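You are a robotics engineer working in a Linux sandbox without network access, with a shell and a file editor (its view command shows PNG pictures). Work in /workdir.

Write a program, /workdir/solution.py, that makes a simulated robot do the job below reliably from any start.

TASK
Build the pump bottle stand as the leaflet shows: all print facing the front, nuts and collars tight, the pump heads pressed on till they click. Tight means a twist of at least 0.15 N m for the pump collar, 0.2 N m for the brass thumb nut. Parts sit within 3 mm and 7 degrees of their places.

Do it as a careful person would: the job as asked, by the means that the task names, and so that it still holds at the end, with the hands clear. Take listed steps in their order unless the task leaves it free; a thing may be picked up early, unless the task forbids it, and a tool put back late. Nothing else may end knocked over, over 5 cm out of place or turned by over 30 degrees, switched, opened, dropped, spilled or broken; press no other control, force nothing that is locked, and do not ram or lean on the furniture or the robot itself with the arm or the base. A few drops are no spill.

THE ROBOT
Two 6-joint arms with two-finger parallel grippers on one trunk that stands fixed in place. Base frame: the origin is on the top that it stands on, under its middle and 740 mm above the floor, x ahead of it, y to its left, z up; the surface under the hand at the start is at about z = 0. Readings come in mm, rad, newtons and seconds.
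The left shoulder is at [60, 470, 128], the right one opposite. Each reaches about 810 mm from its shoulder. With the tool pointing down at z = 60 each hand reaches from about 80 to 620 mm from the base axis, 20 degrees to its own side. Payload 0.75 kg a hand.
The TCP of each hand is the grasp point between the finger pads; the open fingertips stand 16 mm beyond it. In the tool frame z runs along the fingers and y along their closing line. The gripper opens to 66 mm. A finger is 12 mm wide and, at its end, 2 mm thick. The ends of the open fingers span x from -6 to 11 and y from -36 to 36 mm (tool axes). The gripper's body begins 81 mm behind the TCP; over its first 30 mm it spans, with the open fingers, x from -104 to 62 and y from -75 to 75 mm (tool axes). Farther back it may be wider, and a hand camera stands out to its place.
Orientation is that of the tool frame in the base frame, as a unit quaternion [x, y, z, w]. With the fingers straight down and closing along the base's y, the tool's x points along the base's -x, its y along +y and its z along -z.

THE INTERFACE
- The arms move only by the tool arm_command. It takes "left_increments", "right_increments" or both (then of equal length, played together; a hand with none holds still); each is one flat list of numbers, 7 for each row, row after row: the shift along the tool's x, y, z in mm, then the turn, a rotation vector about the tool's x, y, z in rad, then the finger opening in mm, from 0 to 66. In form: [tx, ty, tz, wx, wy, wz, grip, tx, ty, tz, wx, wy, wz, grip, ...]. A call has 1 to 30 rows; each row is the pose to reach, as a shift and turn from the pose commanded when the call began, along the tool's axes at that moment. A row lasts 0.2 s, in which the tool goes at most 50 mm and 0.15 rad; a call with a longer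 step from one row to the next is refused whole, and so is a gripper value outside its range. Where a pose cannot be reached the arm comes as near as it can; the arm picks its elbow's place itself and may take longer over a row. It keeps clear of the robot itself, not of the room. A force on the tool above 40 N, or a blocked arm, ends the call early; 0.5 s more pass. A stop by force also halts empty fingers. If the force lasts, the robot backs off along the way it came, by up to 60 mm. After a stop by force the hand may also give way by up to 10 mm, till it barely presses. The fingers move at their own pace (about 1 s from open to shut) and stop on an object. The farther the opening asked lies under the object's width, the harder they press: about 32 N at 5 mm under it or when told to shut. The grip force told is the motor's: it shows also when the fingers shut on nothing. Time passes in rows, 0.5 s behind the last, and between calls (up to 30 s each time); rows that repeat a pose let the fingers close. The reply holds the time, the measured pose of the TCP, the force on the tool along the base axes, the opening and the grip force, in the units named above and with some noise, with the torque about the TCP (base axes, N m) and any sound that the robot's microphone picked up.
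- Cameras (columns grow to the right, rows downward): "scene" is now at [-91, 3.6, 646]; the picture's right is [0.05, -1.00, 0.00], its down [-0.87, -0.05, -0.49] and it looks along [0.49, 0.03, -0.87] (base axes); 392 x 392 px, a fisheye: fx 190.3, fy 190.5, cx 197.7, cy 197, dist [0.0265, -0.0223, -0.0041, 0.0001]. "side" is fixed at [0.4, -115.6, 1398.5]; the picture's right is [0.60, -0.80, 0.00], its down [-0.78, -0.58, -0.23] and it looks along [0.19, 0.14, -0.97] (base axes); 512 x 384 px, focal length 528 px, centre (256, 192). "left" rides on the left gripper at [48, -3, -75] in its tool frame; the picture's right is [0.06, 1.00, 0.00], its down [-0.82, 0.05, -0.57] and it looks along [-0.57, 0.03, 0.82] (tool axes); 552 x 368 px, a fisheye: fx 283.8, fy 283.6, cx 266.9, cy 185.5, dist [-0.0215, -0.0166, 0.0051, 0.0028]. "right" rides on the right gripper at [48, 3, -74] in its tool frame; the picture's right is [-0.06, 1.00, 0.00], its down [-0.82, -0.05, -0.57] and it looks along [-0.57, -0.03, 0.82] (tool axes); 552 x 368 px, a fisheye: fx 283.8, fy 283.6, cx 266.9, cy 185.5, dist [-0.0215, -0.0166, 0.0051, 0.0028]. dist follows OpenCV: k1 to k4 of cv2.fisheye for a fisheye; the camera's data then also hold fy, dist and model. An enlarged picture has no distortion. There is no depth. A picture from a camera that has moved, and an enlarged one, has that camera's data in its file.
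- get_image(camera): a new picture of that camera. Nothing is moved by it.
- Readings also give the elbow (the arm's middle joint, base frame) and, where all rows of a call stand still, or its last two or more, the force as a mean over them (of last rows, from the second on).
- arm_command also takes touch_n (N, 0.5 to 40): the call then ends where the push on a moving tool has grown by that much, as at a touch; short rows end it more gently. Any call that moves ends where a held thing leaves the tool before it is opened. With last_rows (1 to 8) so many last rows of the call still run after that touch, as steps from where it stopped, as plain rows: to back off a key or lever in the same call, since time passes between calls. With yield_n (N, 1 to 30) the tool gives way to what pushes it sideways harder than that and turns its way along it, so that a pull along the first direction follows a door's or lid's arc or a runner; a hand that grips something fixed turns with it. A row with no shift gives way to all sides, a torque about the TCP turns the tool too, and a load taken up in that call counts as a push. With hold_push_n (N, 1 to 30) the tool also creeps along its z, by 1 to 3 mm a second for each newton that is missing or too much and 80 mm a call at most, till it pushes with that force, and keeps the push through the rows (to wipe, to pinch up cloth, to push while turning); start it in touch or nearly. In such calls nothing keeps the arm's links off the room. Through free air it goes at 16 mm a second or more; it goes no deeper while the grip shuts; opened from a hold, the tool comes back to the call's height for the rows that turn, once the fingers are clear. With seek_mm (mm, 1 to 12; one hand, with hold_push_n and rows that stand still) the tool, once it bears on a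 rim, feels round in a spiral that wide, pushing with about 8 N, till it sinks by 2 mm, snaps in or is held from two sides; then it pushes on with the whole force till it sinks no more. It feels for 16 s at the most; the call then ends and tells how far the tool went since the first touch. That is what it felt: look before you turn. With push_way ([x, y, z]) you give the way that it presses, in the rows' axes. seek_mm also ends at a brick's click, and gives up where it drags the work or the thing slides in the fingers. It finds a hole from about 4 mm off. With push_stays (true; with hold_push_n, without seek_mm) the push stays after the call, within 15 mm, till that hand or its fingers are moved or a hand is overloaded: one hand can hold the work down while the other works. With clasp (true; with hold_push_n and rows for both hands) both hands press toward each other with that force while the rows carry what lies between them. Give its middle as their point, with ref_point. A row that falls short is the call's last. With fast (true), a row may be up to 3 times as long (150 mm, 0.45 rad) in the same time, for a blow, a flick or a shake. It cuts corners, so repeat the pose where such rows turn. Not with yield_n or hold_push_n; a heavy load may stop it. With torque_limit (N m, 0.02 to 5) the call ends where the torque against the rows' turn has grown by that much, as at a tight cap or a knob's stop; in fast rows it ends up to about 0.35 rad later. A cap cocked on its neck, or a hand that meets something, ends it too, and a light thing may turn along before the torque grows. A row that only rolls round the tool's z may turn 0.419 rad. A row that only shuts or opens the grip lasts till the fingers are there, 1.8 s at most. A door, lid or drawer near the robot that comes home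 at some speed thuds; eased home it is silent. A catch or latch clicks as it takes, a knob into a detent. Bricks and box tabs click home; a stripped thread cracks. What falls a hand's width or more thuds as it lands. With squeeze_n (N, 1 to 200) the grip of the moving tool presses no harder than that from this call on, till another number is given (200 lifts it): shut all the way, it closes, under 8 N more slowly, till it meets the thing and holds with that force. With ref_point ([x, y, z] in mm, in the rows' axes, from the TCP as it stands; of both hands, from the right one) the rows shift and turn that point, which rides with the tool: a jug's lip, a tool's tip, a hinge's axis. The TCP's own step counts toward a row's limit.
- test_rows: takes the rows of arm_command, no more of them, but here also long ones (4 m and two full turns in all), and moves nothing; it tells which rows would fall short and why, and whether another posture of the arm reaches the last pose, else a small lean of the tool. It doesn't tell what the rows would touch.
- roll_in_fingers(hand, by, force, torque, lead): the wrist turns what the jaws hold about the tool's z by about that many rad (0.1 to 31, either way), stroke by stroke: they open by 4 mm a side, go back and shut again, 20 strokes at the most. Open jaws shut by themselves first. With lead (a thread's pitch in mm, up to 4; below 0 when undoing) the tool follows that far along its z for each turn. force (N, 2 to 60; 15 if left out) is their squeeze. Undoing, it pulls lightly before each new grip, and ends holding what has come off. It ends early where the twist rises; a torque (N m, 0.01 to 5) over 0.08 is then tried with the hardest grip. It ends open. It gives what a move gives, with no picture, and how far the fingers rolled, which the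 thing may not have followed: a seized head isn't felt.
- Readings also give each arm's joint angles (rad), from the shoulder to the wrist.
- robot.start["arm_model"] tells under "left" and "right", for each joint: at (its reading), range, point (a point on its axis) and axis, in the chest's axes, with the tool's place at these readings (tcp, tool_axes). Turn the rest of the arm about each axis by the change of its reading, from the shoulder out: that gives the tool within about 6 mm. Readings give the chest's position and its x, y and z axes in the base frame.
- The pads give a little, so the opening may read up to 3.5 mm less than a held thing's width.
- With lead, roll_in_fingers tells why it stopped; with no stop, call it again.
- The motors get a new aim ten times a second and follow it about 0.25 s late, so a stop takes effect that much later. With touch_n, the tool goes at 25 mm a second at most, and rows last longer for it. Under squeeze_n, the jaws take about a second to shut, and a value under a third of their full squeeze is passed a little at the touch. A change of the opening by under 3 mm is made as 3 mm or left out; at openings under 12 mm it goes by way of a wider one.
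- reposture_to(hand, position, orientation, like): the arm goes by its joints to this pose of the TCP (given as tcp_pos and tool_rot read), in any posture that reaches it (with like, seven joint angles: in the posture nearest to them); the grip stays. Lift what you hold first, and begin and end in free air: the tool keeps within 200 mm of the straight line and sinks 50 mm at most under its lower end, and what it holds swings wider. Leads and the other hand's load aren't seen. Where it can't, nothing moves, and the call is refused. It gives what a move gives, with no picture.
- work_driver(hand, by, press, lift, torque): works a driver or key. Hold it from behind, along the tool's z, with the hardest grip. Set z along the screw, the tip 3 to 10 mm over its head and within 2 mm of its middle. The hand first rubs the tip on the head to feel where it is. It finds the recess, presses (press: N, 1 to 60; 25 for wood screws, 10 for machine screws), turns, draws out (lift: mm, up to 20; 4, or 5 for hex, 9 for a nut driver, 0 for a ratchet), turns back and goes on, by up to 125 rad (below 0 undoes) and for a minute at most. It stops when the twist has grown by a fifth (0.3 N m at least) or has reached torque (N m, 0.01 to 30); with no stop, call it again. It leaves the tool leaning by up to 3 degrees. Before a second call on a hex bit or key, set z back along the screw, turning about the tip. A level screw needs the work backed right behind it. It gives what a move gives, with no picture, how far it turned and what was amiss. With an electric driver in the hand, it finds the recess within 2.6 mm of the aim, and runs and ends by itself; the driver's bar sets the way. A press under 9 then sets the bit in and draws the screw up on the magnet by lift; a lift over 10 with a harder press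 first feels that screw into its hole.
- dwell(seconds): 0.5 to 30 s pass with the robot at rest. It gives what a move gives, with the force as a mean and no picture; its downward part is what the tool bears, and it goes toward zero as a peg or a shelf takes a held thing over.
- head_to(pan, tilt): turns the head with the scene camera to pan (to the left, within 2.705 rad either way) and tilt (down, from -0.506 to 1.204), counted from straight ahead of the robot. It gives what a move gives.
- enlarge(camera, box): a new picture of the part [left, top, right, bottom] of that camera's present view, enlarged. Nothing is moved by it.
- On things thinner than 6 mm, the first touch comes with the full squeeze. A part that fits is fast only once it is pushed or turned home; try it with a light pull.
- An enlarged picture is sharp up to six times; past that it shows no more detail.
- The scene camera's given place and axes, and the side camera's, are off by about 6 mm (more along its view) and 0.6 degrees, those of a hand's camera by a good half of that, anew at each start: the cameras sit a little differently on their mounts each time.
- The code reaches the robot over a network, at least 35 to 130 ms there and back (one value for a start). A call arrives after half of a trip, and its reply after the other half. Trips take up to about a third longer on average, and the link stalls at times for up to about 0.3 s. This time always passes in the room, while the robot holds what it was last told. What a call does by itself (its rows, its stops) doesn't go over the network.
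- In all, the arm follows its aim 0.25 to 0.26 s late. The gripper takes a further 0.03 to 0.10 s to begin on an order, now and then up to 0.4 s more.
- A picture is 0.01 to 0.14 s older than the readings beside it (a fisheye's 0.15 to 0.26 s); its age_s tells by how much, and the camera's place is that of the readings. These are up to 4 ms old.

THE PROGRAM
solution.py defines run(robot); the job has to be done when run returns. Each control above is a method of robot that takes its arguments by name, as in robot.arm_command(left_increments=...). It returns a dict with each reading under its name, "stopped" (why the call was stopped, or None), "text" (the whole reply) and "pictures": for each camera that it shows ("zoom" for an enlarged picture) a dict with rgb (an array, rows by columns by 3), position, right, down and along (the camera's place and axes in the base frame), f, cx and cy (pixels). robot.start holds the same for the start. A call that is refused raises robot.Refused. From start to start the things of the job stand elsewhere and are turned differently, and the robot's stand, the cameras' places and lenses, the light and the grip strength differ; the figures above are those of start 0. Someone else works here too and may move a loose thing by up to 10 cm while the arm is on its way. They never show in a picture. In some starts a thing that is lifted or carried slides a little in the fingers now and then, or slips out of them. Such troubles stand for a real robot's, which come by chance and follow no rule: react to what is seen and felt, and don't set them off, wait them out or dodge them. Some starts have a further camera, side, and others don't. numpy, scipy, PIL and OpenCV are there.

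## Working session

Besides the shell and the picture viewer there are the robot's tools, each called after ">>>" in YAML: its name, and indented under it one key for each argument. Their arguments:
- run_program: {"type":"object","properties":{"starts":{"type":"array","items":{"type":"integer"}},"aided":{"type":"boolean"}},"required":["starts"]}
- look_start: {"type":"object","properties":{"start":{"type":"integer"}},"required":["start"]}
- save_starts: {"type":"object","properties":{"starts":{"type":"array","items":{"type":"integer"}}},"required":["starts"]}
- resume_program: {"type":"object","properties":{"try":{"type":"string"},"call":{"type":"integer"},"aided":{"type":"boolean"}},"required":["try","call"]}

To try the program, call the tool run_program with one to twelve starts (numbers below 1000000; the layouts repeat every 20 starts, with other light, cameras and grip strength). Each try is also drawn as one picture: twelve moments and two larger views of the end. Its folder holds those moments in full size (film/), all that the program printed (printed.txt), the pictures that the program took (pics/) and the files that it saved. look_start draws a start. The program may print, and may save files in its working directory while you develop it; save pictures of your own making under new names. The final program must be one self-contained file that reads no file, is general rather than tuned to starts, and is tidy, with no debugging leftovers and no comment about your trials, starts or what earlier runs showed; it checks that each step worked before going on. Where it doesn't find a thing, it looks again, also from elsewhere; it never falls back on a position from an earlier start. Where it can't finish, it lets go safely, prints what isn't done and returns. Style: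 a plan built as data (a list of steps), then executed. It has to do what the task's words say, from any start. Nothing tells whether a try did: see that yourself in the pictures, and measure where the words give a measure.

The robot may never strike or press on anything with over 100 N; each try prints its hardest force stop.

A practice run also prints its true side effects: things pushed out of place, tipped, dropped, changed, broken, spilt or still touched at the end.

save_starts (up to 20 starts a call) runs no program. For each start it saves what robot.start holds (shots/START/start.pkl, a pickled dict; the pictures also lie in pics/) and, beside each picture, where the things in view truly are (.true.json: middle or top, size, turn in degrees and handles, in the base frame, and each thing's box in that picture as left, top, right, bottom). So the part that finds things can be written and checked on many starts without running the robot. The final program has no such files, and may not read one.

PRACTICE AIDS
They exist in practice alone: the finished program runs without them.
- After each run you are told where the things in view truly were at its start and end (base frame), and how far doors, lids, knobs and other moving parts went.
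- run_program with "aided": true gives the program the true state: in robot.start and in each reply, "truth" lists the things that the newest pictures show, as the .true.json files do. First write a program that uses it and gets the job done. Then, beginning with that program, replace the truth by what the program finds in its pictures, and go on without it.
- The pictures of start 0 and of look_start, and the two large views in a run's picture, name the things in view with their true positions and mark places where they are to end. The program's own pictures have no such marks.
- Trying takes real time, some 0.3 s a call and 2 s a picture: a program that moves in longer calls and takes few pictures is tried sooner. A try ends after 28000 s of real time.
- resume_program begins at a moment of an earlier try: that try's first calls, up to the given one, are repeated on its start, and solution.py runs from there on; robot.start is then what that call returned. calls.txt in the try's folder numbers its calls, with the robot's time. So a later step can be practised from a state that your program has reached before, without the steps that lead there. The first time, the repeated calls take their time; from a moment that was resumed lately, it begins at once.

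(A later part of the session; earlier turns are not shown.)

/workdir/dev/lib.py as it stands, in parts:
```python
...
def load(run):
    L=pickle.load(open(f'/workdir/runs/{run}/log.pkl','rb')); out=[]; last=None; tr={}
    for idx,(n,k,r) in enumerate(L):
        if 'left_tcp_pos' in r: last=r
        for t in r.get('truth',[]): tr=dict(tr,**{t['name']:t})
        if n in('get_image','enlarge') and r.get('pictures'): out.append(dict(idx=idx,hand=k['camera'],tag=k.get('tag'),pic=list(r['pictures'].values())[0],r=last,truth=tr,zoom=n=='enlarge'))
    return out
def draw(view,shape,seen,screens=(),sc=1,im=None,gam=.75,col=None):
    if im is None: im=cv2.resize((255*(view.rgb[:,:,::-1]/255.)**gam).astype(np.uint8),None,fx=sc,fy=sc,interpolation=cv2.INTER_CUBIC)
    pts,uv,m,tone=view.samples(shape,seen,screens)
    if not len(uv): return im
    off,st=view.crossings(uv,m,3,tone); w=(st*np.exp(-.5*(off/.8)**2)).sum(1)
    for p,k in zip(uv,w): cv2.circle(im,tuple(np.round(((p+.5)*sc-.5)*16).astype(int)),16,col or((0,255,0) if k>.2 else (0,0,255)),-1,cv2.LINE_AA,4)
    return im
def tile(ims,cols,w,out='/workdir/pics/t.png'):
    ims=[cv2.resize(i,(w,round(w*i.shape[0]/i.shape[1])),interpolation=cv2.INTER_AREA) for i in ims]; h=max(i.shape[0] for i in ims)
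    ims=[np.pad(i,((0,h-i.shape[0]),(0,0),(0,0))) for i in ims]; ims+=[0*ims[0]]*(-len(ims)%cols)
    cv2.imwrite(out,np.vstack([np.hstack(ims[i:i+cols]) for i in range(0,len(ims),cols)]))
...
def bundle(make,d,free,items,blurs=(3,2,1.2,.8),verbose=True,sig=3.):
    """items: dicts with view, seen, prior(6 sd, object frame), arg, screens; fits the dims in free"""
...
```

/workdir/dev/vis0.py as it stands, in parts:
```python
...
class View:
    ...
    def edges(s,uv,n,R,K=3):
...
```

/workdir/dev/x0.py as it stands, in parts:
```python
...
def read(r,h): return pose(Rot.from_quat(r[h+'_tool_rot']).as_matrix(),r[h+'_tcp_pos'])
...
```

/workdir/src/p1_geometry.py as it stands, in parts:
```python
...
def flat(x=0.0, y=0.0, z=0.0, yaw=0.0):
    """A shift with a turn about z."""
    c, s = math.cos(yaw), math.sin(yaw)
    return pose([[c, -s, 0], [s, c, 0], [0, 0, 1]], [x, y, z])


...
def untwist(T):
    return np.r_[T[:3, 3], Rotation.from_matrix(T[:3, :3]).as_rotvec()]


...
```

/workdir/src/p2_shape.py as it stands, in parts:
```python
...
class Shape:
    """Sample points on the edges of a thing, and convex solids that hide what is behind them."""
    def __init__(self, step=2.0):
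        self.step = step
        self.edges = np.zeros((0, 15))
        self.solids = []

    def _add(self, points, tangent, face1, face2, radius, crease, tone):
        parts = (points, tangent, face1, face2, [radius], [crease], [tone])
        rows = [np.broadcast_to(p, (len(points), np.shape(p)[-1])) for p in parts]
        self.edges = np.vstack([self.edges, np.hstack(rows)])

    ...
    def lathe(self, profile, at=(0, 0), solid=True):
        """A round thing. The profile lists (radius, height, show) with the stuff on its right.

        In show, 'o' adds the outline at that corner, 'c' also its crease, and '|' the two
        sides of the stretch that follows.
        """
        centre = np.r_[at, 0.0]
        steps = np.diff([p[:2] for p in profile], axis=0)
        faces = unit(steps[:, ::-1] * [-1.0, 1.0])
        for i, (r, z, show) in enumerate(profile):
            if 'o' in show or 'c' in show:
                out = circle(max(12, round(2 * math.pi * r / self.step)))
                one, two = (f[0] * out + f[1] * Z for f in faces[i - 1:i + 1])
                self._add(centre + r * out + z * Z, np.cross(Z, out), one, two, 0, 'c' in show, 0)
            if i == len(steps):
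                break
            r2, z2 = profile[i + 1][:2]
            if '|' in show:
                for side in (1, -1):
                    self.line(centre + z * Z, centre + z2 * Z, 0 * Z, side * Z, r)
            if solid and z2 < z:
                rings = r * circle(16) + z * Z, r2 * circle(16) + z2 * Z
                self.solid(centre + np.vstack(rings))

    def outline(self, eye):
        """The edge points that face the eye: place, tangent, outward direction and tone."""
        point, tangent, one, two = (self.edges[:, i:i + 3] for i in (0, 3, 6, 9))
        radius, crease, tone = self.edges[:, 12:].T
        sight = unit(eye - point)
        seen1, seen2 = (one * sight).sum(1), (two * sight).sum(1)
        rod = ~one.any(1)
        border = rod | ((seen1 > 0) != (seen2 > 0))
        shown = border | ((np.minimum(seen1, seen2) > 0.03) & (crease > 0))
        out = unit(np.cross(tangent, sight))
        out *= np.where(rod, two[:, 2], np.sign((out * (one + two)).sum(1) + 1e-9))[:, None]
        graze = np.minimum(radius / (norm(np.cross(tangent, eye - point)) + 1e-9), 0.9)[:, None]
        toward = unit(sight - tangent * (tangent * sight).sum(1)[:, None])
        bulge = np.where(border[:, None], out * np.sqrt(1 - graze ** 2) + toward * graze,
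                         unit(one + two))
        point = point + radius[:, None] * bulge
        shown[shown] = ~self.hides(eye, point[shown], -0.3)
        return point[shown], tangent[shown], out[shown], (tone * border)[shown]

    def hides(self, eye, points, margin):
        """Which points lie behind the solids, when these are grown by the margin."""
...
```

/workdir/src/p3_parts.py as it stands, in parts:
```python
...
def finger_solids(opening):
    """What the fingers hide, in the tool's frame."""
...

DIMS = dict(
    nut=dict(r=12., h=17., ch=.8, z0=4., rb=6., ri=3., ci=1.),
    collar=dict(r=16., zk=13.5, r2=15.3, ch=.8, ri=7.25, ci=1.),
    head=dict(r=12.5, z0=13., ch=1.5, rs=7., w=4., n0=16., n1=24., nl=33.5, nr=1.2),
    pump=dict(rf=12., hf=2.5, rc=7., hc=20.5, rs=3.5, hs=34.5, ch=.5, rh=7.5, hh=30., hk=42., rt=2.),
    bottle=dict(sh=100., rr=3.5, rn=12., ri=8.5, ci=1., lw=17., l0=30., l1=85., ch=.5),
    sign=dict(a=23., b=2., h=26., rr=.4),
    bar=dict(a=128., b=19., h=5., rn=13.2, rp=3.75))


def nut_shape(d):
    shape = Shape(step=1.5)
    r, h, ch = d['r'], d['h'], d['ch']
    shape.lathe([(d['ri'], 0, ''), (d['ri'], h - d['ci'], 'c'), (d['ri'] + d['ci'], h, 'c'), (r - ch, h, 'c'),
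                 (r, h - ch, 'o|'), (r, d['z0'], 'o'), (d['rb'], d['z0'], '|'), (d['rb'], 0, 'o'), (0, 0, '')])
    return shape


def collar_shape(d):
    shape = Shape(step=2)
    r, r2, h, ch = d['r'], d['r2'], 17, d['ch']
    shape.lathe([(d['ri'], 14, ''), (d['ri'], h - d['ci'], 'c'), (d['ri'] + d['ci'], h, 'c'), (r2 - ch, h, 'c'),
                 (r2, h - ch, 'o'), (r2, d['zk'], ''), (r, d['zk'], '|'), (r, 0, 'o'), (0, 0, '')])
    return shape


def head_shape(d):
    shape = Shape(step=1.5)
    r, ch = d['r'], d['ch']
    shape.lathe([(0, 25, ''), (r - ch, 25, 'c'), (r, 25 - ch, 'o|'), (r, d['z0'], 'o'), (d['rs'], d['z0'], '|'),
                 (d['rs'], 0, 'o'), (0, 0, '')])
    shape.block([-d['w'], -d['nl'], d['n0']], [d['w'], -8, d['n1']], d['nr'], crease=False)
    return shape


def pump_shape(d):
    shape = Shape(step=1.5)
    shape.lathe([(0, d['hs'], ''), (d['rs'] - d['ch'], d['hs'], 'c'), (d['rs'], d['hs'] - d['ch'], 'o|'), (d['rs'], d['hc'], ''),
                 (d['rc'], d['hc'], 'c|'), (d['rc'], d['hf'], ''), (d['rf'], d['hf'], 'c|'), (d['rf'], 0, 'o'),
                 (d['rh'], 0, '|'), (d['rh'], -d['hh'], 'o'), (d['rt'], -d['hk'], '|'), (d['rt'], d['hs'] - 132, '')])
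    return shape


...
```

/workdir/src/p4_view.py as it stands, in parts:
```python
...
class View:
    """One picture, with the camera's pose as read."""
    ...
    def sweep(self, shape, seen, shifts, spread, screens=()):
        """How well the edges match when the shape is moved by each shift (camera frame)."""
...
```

>>> run_program:
  starts: [3]
  aided: true

```text
start 3: the program ran to its end; ended at 140 s after 97 calls; force stops 0; side effects: none; picture: runs/012_start3/film.png
truly, at the start (base frame, mm): bottle stand middle [258.0, 15.0, 62.0], turned -86.0 degrees; shampoo bottle middle [383.0, 330.0, 65.0], turned -91.0 degrees; shampoo sign middle [207.0, 263.0, 17.0], turned -91.0 degrees; pump body middle [390.0, -200.0, 72.0], turned -90.0 degrees; conditioner bottle middle [382.0, 246.0, 65.0], turned -91.0 degrees; conditioner sign middle [209.0, 403.0, 17.0], turned -91.0 degrees; pump body middle [390.0, -270.0, 72.0], turned -90.0 degrees; body wash bottle middle [385.0, 414.0, 65.0], turned -91.0 degrees; body wash sign middle [208.0, 333.0, 17.0], turned -91.0 degrees; pump body middle [390.0, -340.0, 72.0], turned -90.0 degrees; locking bar middle [283.0, 332.0, 18.0], turned -91.0 degrees; pump collar middle [255.0, -200.0, 13.0], turned -90.0 degrees; pump head middle [314.0, -200.0, 17.0], turned -90.0 degrees; pump collar middle [255.0, -270.0, 13.0], turned -90.0 degrees; pump head middle [314.0, -270.0, 17.0], turned -90.0 degrees; pump collar middle [255.0, -340.0, 13.0], turned -90.0 degrees
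truly, at the end (base frame, mm): bottle stand middle [258.0, 15.0, 62.0], turned -86.0 degrees; shampoo bottle middle [383.0, 330.0, 65.0], turned -91.0 degrees; shampoo sign middle [207.0, 263.0, 17.0], turned -91.0 degrees; pump body middle [390.0, -200.0, 72.0], turned -90.0 degrees; conditioner bottle middle [382.0, 246.0, 65.0], turned -91.0 degrees; conditioner sign middle [209.0, 403.0, 17.0], turned -91.0 degrees; pump body middle [390.0, -270.0, 72.0], turned -90.0 degrees; body wash bottle middle [385.0, 414.0, 65.0], turned -91.0 degrees; body wash sign middle [208.0, 333.0, 17.0], turned -91.0 degrees; pump body middle [390.0, -340.0, 72.0], turned -90.0 degrees; locking bar middle [283.0, 332.0, 18.0], turned -91.0 degrees; pump collar middle [255.0, -200.0, 13.0], turned -90.0 degrees; pump head middle [314.0, -200.0, 17.0], turned -90.0 degrees; pump collar middle [255.0, -270.0, 13.0], turned -90.0 degrees; pump head middle [314.0, -270.0, 17.0], turned -90.0 degrees; pump collar middle [255.0, -340.0, 13.0], turned -90.0 degrees
fingers True 0.9818181818181818 1.1292605200996975
left [True] 0.99 1.3 [ 5.28 -0.6  -6.27]
left [True] 0.98 2.4 [-0.44  1.63  0.27]
left [True] 0.96 1.1 [ 1.41 -0.31  1.82]
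left [True] 0.92 1.4 [ 1.32  1.24 -1.13]
left [True] 0.96 0.6 [-0.43  0.53 -0.61]
fingers True 1.0 0.8725124247660333
right [True] 0.98 2.0 [ 0.11 -6.46 -4.95]
right [True] 0.97 1.7 [-0.11 -0.01  0.23]
right [True] 0.89 1.2 [-0.02 -2.17  1.32]
right [True] 0.91 2.1 [ 0.43 -1.02 -0.74]
right [True] 0.98 1.7 [ 0.88 -0.6  -0.69]
```

```bash
cd /workdir/dev; cat > c3.py <<'E'
from lib import *
SH=pickle.load(open('/workdir/runs/012_start3/shots.pkl','rb')); L=pickle.load(open('/workdir/runs/012_start3/log.pkl','rb'))
tr=L[0][2]['truth']; TT=lambda t:flat(*t['centre'][:2],t['foot_top_z'][0],t['yaw']*DEG); get=lambda n,i=0:TT([t for t in tr if t['name']==n][i])
O=dict(bottle=get('shampoo bottle'),bar=get('locking bar'),sign=get('body wash sign'),collar=get('pump collar',1),nut=get('pump collar',1)@flat(35,-55,0),head=get('pump head',1)@flat(0,10.5,0),pump=get('pump body',1)@flat(0,0,97.5))
if __name__=='__main__':
  seen=set()
  for n,k,r in L:
    for t in r.get('truth',[]):
        if 'nut' in t['name'] or t['name'] not in [x['name'] for x in tr]:
            key=(t['name'],tuple(t['centre']))
            if key not in seen: seen.add(key); print(t)
  ims=[]
  for s in SH:
    if s[0] in O:
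        v=View(list(s[1].values())[0]); S=globals()[s[0]+'_shape'](DIMS[s[0]]); ims.append(draw(v,S,inv(s[3])@O[s[0]],[(finger_solids(s[5]),inv(s[4]))],gam=.7))
  tile(ims[:12],4,420); tile(ims[12:],4,420,'/workdir/pics/t2.png')
E
python3 c3.py
```

```text
(no output)
```

View /workdir/pics/t.png

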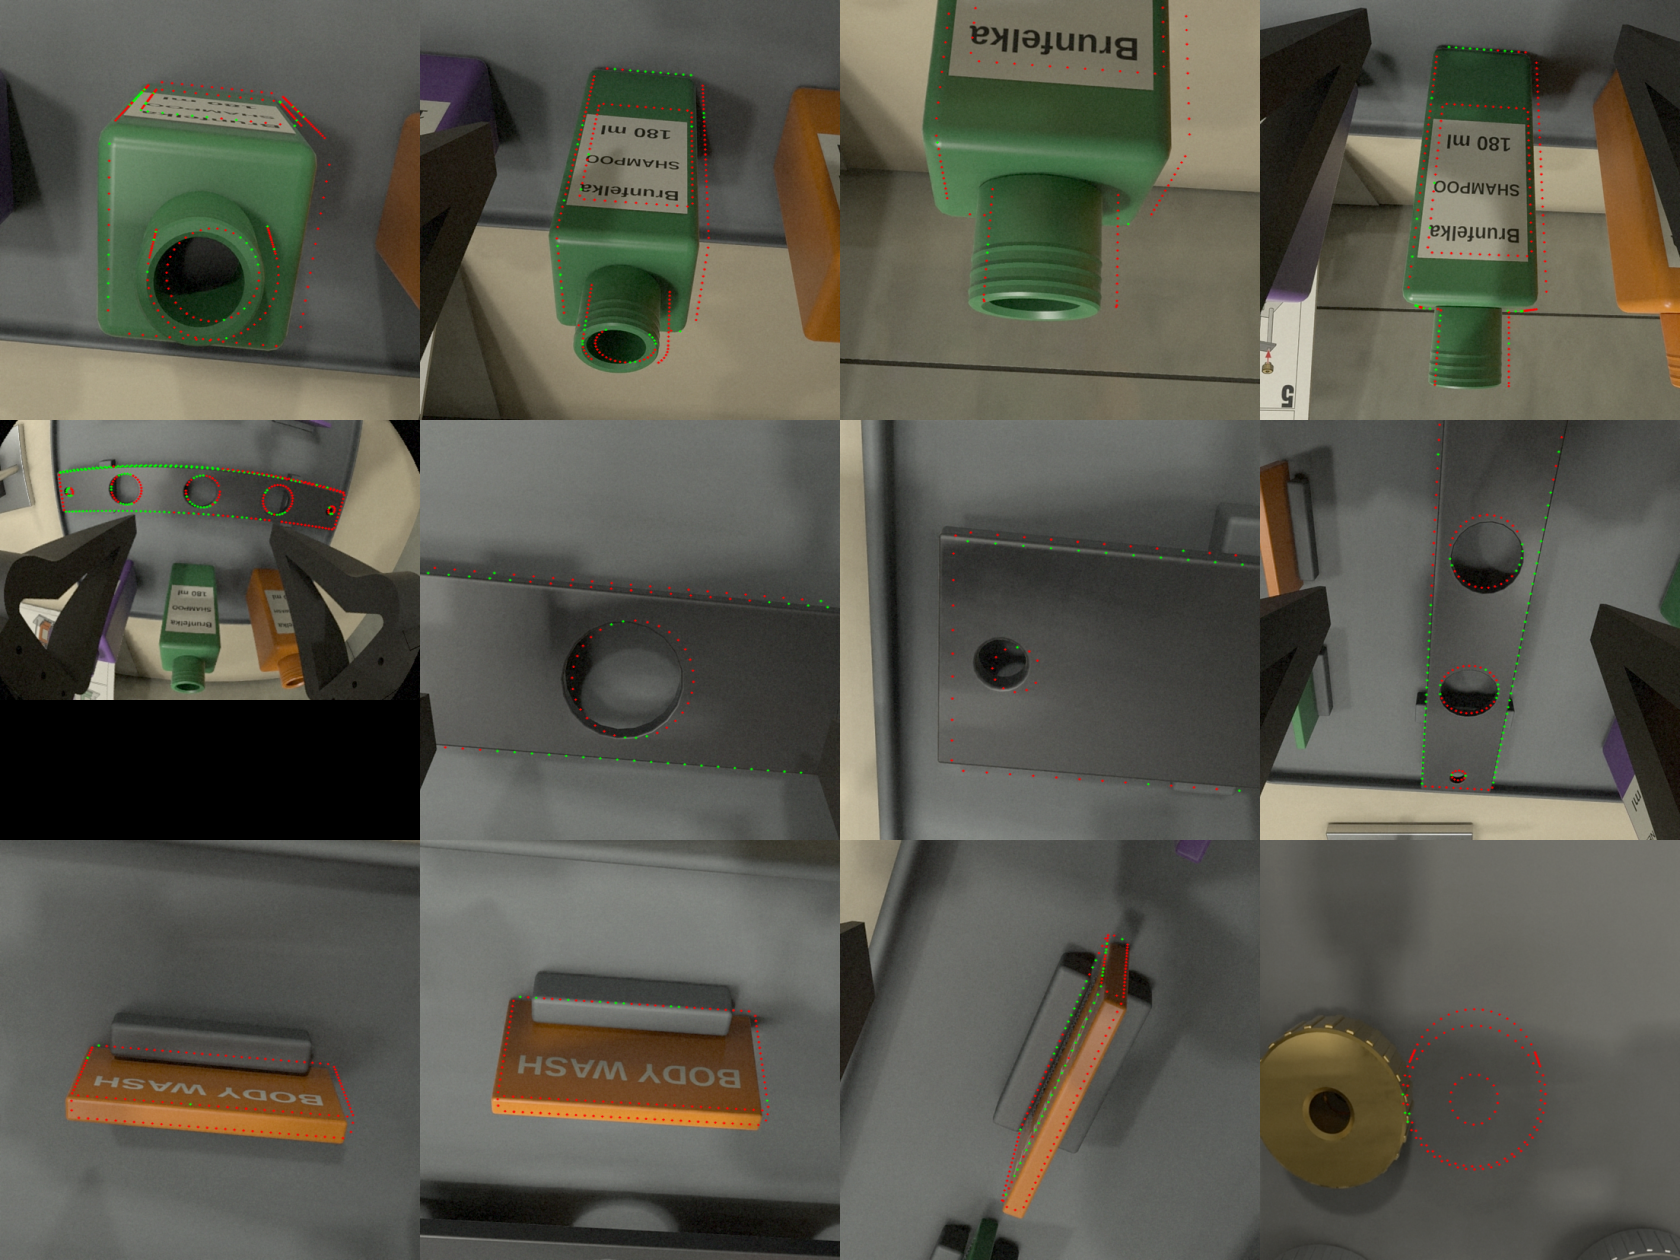

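View /workdir/pics/t2.png

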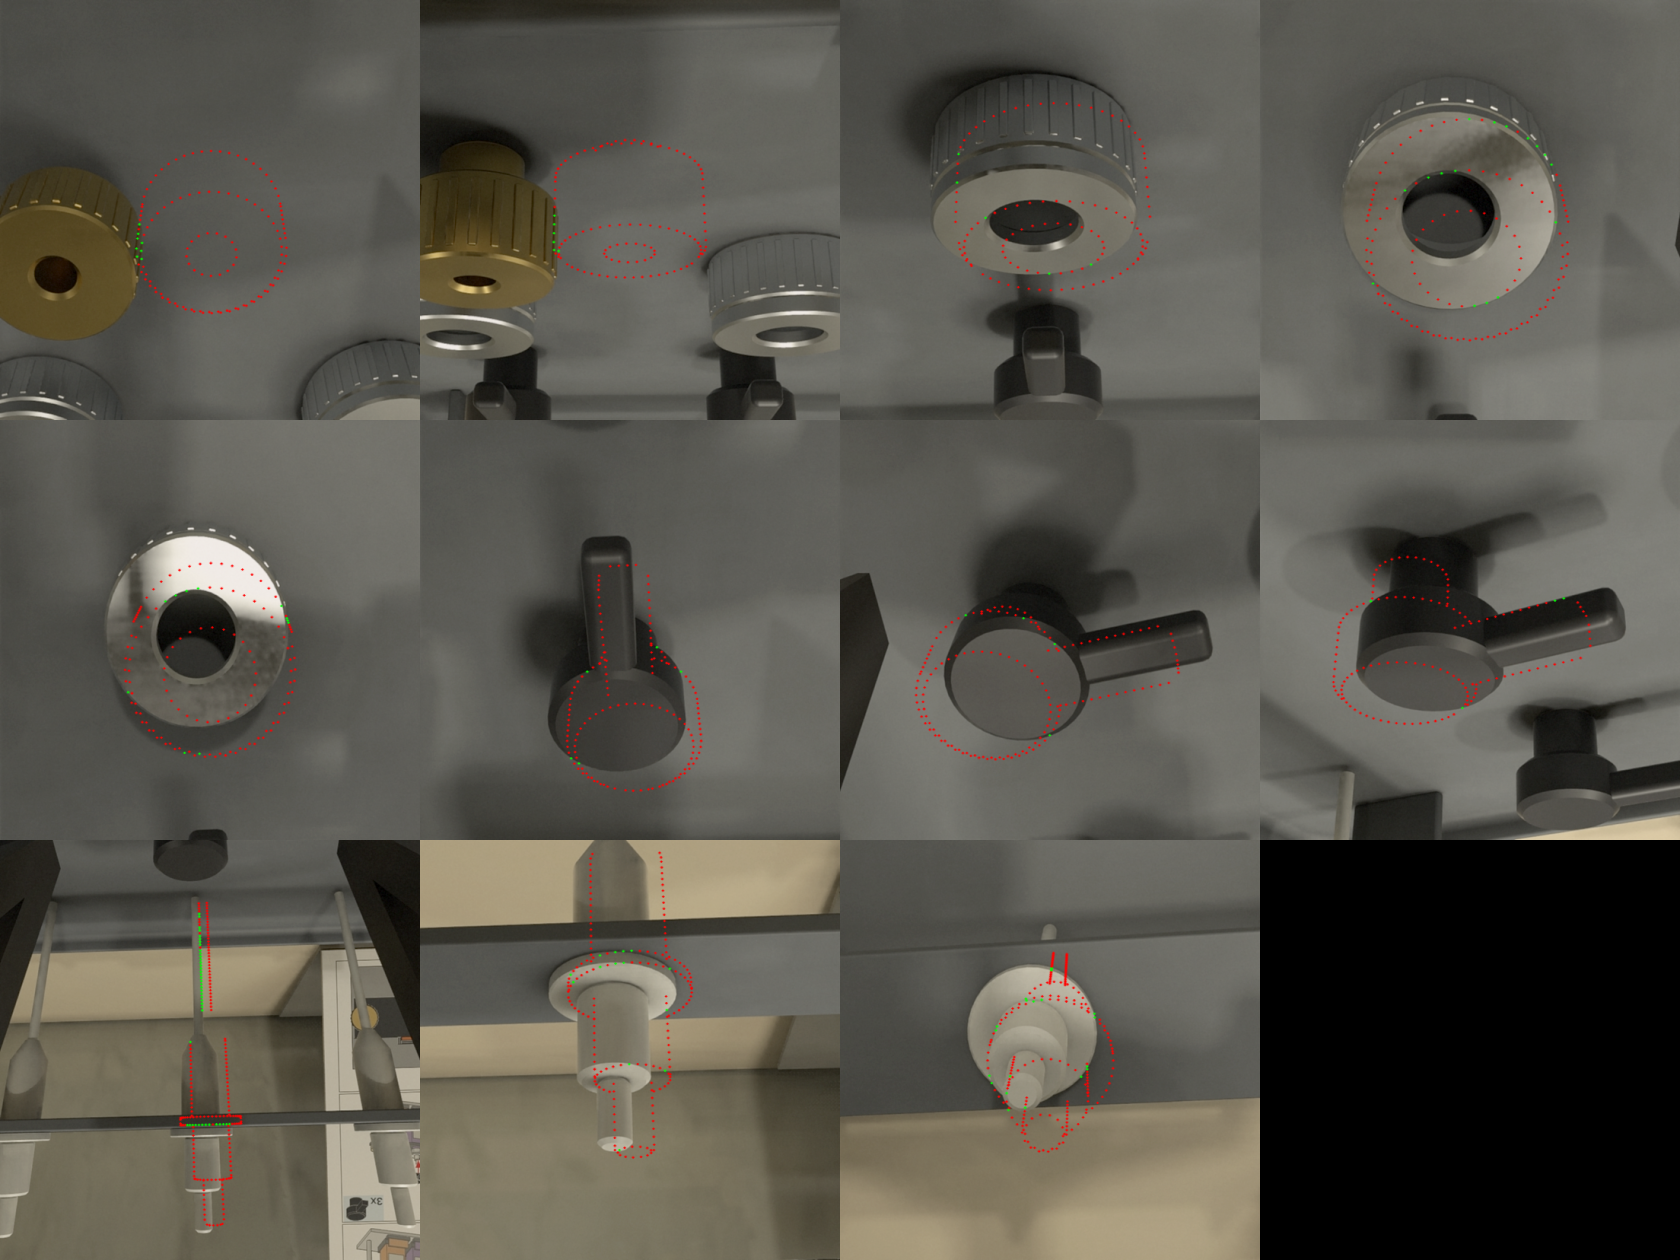

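```bash
cd /workdir/dev; cat > c4.py <<'E'
from c3 import *
import sys
O['nut']=O['nut']@flat(25,0,0)
DIMS['nut'].update(h=22.,z0=7.,rb=7.); DIMS['collar'].update(zk=12.5,r2=15.6); DIMS['bottle'].update(l0=37.,l1=87.,lw=18.); DIMS['head'].update(z0=13.,rs=7.5,n0=15.,n1=23.)
def rack(d,a):
    return pump_shape(d)
out={}; ims=[]
for name in sys.argv[1:]:
    make=lambda d,a:globals()[name+'_shape'](d); d=DIMS[name]; S=make(d,0); items=[]
    for s in SH:
        if s[0]==name: 
            v=View(list(s[1].values())[0]); items.append(dict(view=v,cam=s[3],screens=[(finger_solids(s[5]),inv(s[4]))],prior=[.5,.5,.4,.004,.004,.004],scale=1.3))
    g=np.arange(-8,8,.4); G=np.array([[i,j,0] for i in g for j in g]); sc=sum(it['view'].sweep(S,inv(it['cam'])@O[name],G@it['cam'][:3,:3],3,it['screens']) for it in items); T=flat(*G[sc.argmax()])@O[name]
    if name=='pump':
        R=Shape(); R.box([-100,-17,-3],[100,17,0])
        for it in items: it['screens'].append((R,inv(it['cam'])@T))
    for rep,bl in enumerate(((8,5,3),(3,2),(2,1.2),(1.2,1))):
        for it in items: it['seen0']=inv(it['cam'])@T; it.setdefault('seen',it['seen0'])
        free=[k for k in d if not(name in('sign','bar') and k in'abh')]
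        d=bundle(make,d,free,items,bl,verbose=rep==3,sig=1.); m=np.mean([untwist(inv(it['seen0'])@it['seen']) for it in items],0); T=T@flat(m[0],m[1],0,m[5])
    print(name,untwist(inv(O[name])@T),[untwist(inv(it['seen0'])@it['seen'])[:3].round(1).tolist() for it in items])
    ims+=[draw(it['view'],make(d,0),it['seen'],it['screens'],gam=.7) for it in items[:3]]
tile(ims,3,552)
E
python3 c4.py nut collar head
```

```text
r=12.46±0.04 h=21.56±0.14 ch=-0.06±0.02 z0=8.00±0.14 rb=7.05±0.14 ri=2.45±0.29 ci=0.95±0.29 | share [0.9  0.86 0.78]
nut [-0.85 -0.45  0.    0.    0.   -0.  ] [[-0.6, -0.1, 0.2], [0.3, 0.2, -0.3], [0.3, -0.1, 0.4]]
r=15.41±0.04 zk=12.50±1.00 r2=15.57±0.04 ch=-0.34±0.02 ri=6.90±0.03 ci=0.04±0.03 | share [0.8  0.97 0.96]
collar [ 2.34 -7.04  0.    0.    0.    0.  ] [[0.4, -0.1, -0.5], [0.0, -0.4, 0.1], [-0.3, 0.4, -0.3]]
r=12.53±0.04 z0=14.39±0.10 ch=1.50±0.04 rs=7.97±0.06 w=3.95±0.04 n0=17.11±0.20 n1=23.97±0.18 nl=34.09±0.09 nr=1.72±0.34 | share [0.82 0.82 0.8 ]
head [ 2.68 -6.12  0.    0.    0.   -0.01] [[0.2, 0.4, 0.3], [0.0, -0.1, -0.2], [-0.1, -0.4, 0.1]]
```

View /workdir/pics/t.png

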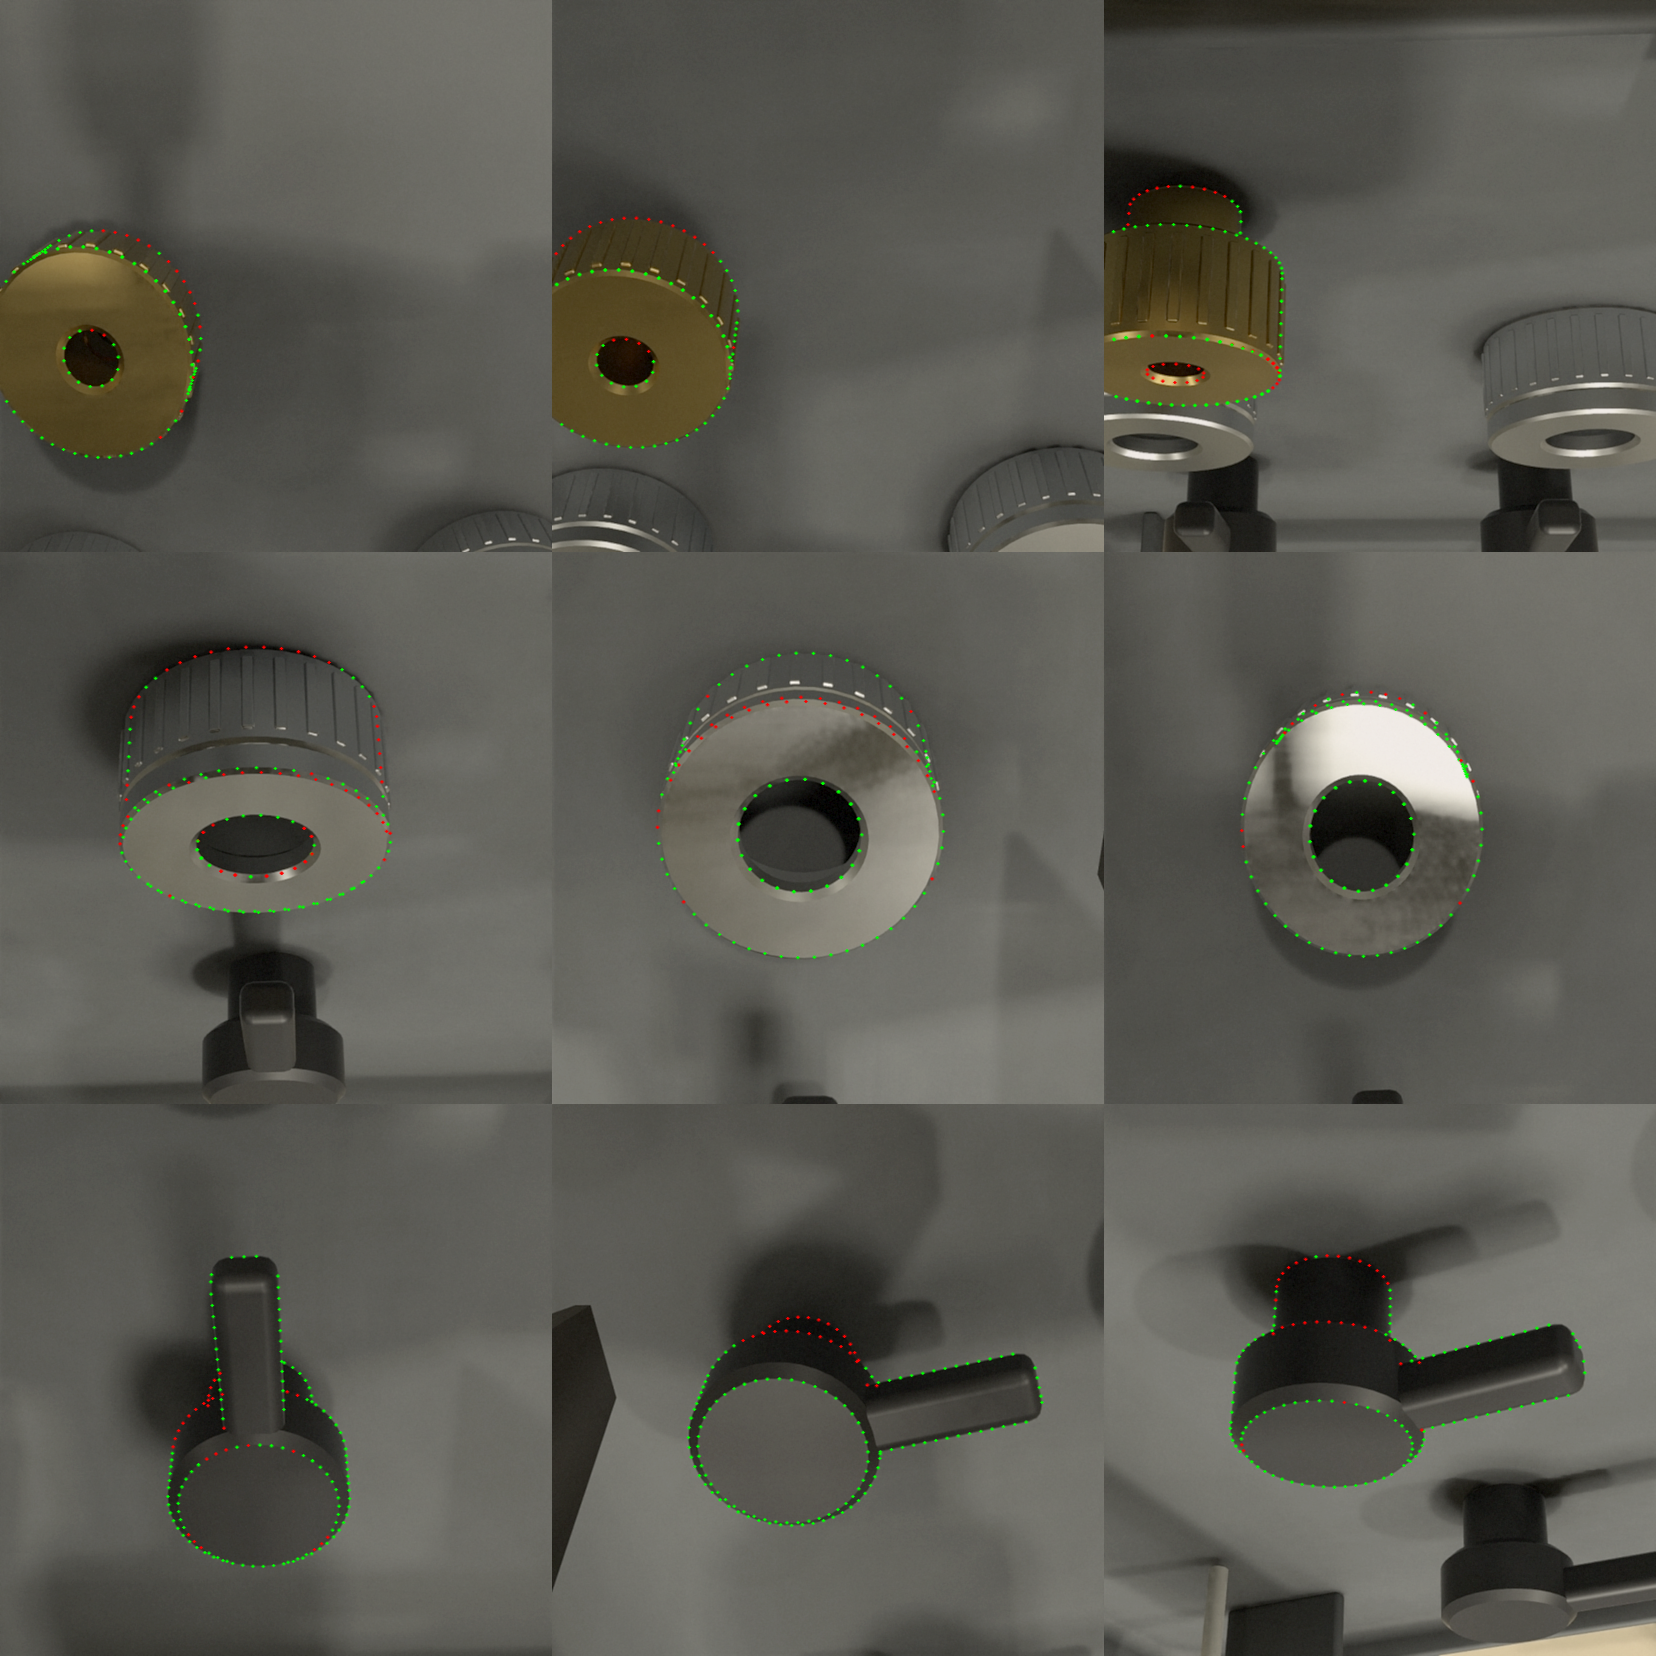

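```bash
cd /workdir/src; python3 - <<'E'
s=open('p2_shape.py').read()
s=s.replace("self.edges = np.zeros((0, 15))","self.edges = np.zeros((0, 16))")
s=s.replace("""    def _add(self, points, tangent, face1, face2, radius, crease, tone):
        parts = (points, tangent, face1, face2, [radius], [crease], [tone])""","""    def _add(self, points, tangent, face1, face2, radius, crease, tone, sunk=0.0):
        parts = (points, tangent, face1, face2, [radius], [crease], [tone], [sunk])""")
s=s.replace("""        In show, 'o' adds the outline at that corner, 'c' also its crease, and '|' the two
        sides of the stretch that follows.""","""        In show, 'o' adds the outline at that corner, 'c' also its crease, and '|' the two
        sides of the stretch that follows. Holes count as filled, but their chamfers show.""")
s=s.replace("""                self._add(centre + r * out + z * Z, np.cross(Z, out), one, two, 0, 'c' in show, 0)""","""                self._add(centre + r * out + z * Z, np.cross(Z, out), one, two, 0, 'c' in show, 0,
                          sunk=max(0, steps[i][1]))""")
s=s.replace("radius, crease, tone = self.edges[:, 12:].T","radius, crease, tone, sunk = self.edges[:, 12:].T")
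s=s.replace("~self.hides(eye, point[shown], -0.3)","~self.hides(eye, (point + np.outer(sunk, Z))[shown], -0.3)")
open('p2_shape.py','w').write(s)
s=open('p3_parts.py').read()
a=s.index("DIMS = dict("); b=s.index("def head_shape")
s=s[:a]+'''DIMS = dict(
    nut=dict(r=13., rt=12.2, h=22., ch=.8, z0=8., rb=7., ri=3.2, ci=.8),
    collar=dict(r=16., rt=15.2, ch=.8, ri=7.3, ci=.8),
    head=dict(r=12.5, z0=14.3, ch=1.5, rs=8., w=4., n0=17., n1=24., nl=34., nr=1.6),
    pump=dict(rf=12., hf=2., rc=7., hc=21., rs=3.5, hs=35., ch=.6, rh=7.5, hh=30., hk=40., rt=2.),
    bottle=dict(sh=100., rr=3.5, rn=12., ri=8.5, ci=1., lw=18., l0=37., l1=87., ch=.8),
    sign=dict(a=23., b=2., h=26., rr=.4),
    bar=dict(a=128., b=19., h=5., rn=13.2, rp=4.2))


def nut_shape(d):
    shape = Shape(step=1.5)
    r, h, ch = d['r'], d['h'], d['ch']
    shape.lathe([(d['ri'], 0, ''), (d['ri'], h - d['ci'], 'c'), (d['ri'] + d['ci'], h, 'c'), (d['rt'], h, 'c'),
                 (r, h - ch, 'c|'), (r, d['z0'], 'o'), (d['rb'], d['z0'], '|'), (d['rb'], 0, 'o'), (0, 0, '')])
    return shape


def collar_shape(d):
    shape = Shape(step=2)
    r, h, ch = d['r'], 17, d['ch']
    shape.lathe([(d['ri'], 14, ''), (d['ri'], h - d['ci'], 'c'), (d['ri'] + d['ci'], h, 'c'), (d['rt'], h, 'c'),
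                 (r, h - ch, 'c|'), (r, 0, 'o'), (0, 0, '')])
    return shape


'''+s[b:]
s=s.replace("(r, 25 - ch, 'o|')","(r, 25 - ch, 'c|')")
open('p3_parts.py','w').write(s)
s=open('../dev/c4.py').read()
s='\n'.join(l for l in s.split('\n') if not l.startswith("DIMS['nut']"))
s=s.replace("d=bundle(make,d,free,items,bl,","d=bundle(make,d,free if rep>=(2 if name in('nut','collar') else 0) else [],items,bl,")
s=s.replace("tile(ims,3,552)","tile(ims,3,460)")
open('../dev/c4.py','w').write(s)
E
cd ../dev; python3 c4.py nut collar head; python3 c4.py bottle pump bar sign
```

```text
r=12.54±0.04 rt=12.30±0.04 h=21.77±0.13 ch=0.63±0.05 z0=8.05±0.14 rb=7.06±0.14 ri=3.40±0.03 ci=0.80±0.04 | share [0.88 0.8  0.89]
nut [-0.81 -0.16  0.    0.    0.    0.  ] [[-0.6, -0.4, 0.4], [0.2, 0.0, -0.4], [0.3, 0.2, 0.0]]
r=15.98±0.03 rt=15.56±0.03 ch=0.74±0.05 ri=6.99±0.03 ci=0.82±0.03 | share [0.9  0.92 0.88]
collar [ 2.4  -6.57  0.    0.    0.   -0.  ] [[0.4, 0.2, -0.4], [0.0, 0.0, -0.5], [-0.4, 0.0, 0.0]]
r=12.54±0.03 z0=14.40±0.09 ch=1.52±0.02 rs=7.96±0.06 w=3.95±0.04 n0=17.11±0.20 n1=23.97±0.18 nl=34.09±0.09 nr=1.74±0.34 | share [0.78 0.79 0.8 ]
head [ 2.68 -6.13  0.    0.    0.   -0.01] [[0.1, 0.4, 0.3], [0.0, -0.1, -0.2], [-0.1, -0.4, 0.1]]
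sh=100.21±0.14 rr=4.66±0.11 rn=11.93±0.03 ri=8.43±0.03 ci=1.00±0.13 lw=18.02±0.04 l0=36.99±0.18 l1=87.12±0.16 ch=0.30±0.16 | share [0.95 1.   0.99 0.99]
bottle [ 2.6   0.91  0.    0.    0.   -0.01] [[0.1, -0.5, 0.1], [0.3, -0.3, 0.1], [0.3, 0.4, 0.3], [-0.4, 0.5, -0.9]]
rf=11.96±0.04 hf=3.63±0.27 rc=6.54±0.03 hc=22.55±0.26 rs=3.02±0.03 hs=34.66±0.25 ch=-0.02±0.04 rh=7.37±0.06 hh=30.04±0.99 hk=40.00±1.00 rt=0.00±0.06 | share [0.84 0.78 0.96]
pump [ 3.35 -6.17  0.    0.    0.    0.  ] [[0.6, -0.5, 0.1], [-0.2, 0.4, 0.1], [-0.5, -0.1, -0.2]]
rn=13.31±0.04 rp=4.45±0.05 | share [0.94 0.96 0.98 1.  ]
bar [ 2.42  0.8   0.    0.    0.   -0.01] [[0.1, 0.0, -0.3], [-0.1, 0.1, -1.5], [-0.0, 0.0, -0.8], [0.1, -0.1, -0.5]]
rr=0.42±0.05 | share [0.95 1.   0.97]
sign [ 1.1   0.75  0.    0.    0.   -0.01] [[-0.1, 0.3, 0.3], [-0.1, -0.5, 0.4], [0.4, 0.0, -0.0]]
```

View /workdir/pics/t.png

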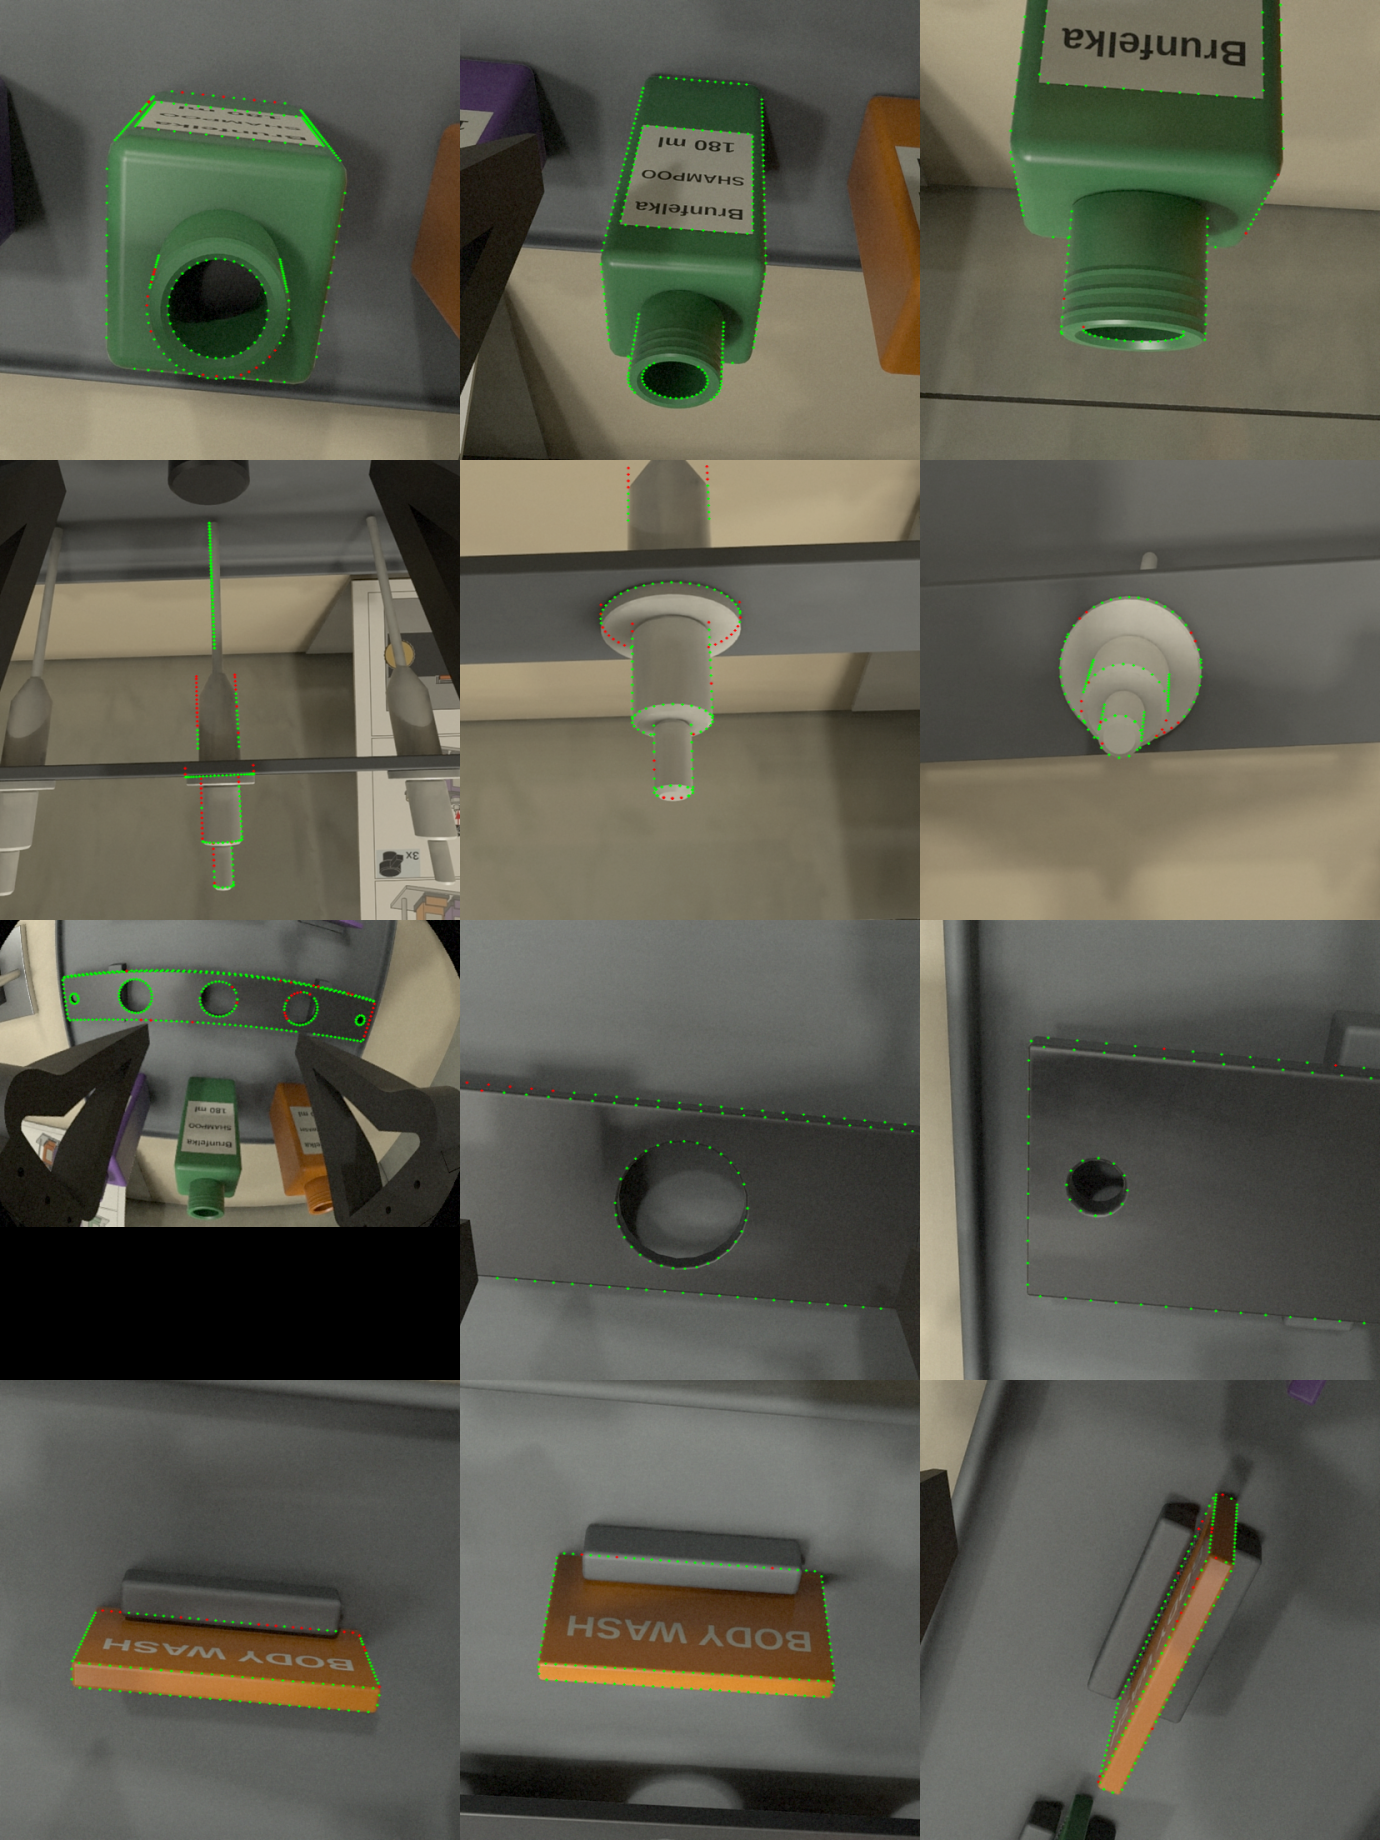

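```bash
cd /workdir/dev; sed -i "s/pump=dict(rf=12., hf=2., rc=7., hc=21., rs=3.5, hs=35., ch=.6, rh=7.5, hh=30., hk=40., rt=2.)/pump=dict(rf=12., hf=2., rc=6.5, hc=20., rs=3., hs=32., ch=.6, rh=7.5, hh=25., hk=35., rt=2.)/; s/(d\['rh'\], -d\['hh'\], 'o')/(d['rh'], -d['hh'], '')/" ../src/p3_parts.py; sed -i 's/flat(0,0,97.5)/flat(0,0,100)/' c3.py; sed -i "s/if name in('nut','collar') else 0/if name in('nut','collar','pump') else 0/" c4.py; python3 c4.py pump; cp ../pics/t.png ../pics/t2.png
cat > c5.py <<'E'
from c3 import *
D={e['tag']:e for e in load('004_start2')}; ims=[]
DIMS['nut'].update(r=12.7,rt=12.1,h=22,ri=3.4,ch=.7); DIMS['collar'].update(rt=15.4,ri=7,ch=.7)
for name,tags,P in(('nut',['nut_side'],[250,-360,4]),('collar',['col_side'],[305,-300,4])):
    items=[]; make=lambda d,a:globals()[name+'_shape'](d); d=DIMS[name]; S=make(d,0)
    for t in tags:
        v=View(D[t]['pic']); best=(-1,)
        for z in np.arange(-14,14,2.):
            T=inv(v.T)@flat(*P)@flat(z=z); g=np.arange(-30,30,.5); G=np.array([[i,j,0] for i in g for j in g])@v.T[:3,:3]
            for dy in(0,25,50):
                T2=T@flat(y=dy); sc=v.sweep(S,T2,G,3)
                if sc.max()>best[0]: best=(sc.max(),flat(*G[sc.argmax()])@T2)
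        items.append(dict(view=v,seen=best[1],prior=[5,5,5,.08,.08,.001],scale=1.5))
    bundle(make,d,[],items,(6,4,3,2,1.5)); d=bundle(make,d,[k for k in d if k not in('h','rt')],items,(1.2,1),sig=.5)
    ims+=[draw(it['view'],make(d,0),it['seen'],gam=.7) for it in items]
ims.append(cv2.imread('/workdir/pics/t2.png')[:,:460]); ims.append(cv2.imread('/workdir/pics/t2.png')[:,460:920])
for s in SH:
    if s[0] in('grip','rack'): ims.append((255*(list(s[1].values())[0]['rgb'][:,:,::-1]/255.)**.6).astype(np.uint8))
tile(ims[:4]+ims[5:],3,520)
E
python3 c5.py
```

```text
rf=11.94±0.04 hf=1.39±0.27 rc=6.52±0.03 hc=20.21±0.26 rs=3.02±0.03 hs=32.26±0.25 ch=-0.02±0.04 rh=7.36±0.05 hh=25.00±1.00 hk=35.00±1.00 rt=1.92±0.06 | share [0.88 0.83 0.96]
pump [ 3.22 -6.55  0.    0.    0.    0.  ] [[0.4, -0.4, -0.1], [-0.1, 0.4, 0.2], [-0.4, 0.3, -0.1]]
 | share [0.98]
r=12.56±0.04 ch=0.59±0.06 z0=8.26±0.09 rb=6.87±0.11 ri=3.43±0.04 ci=0.81±0.05 | share [0.98]
 | share [0.99]
r=15.81±0.07 ch=0.60±0.08 ri=6.92±0.05 ci=0.81±0.05 | share [0.98]
```

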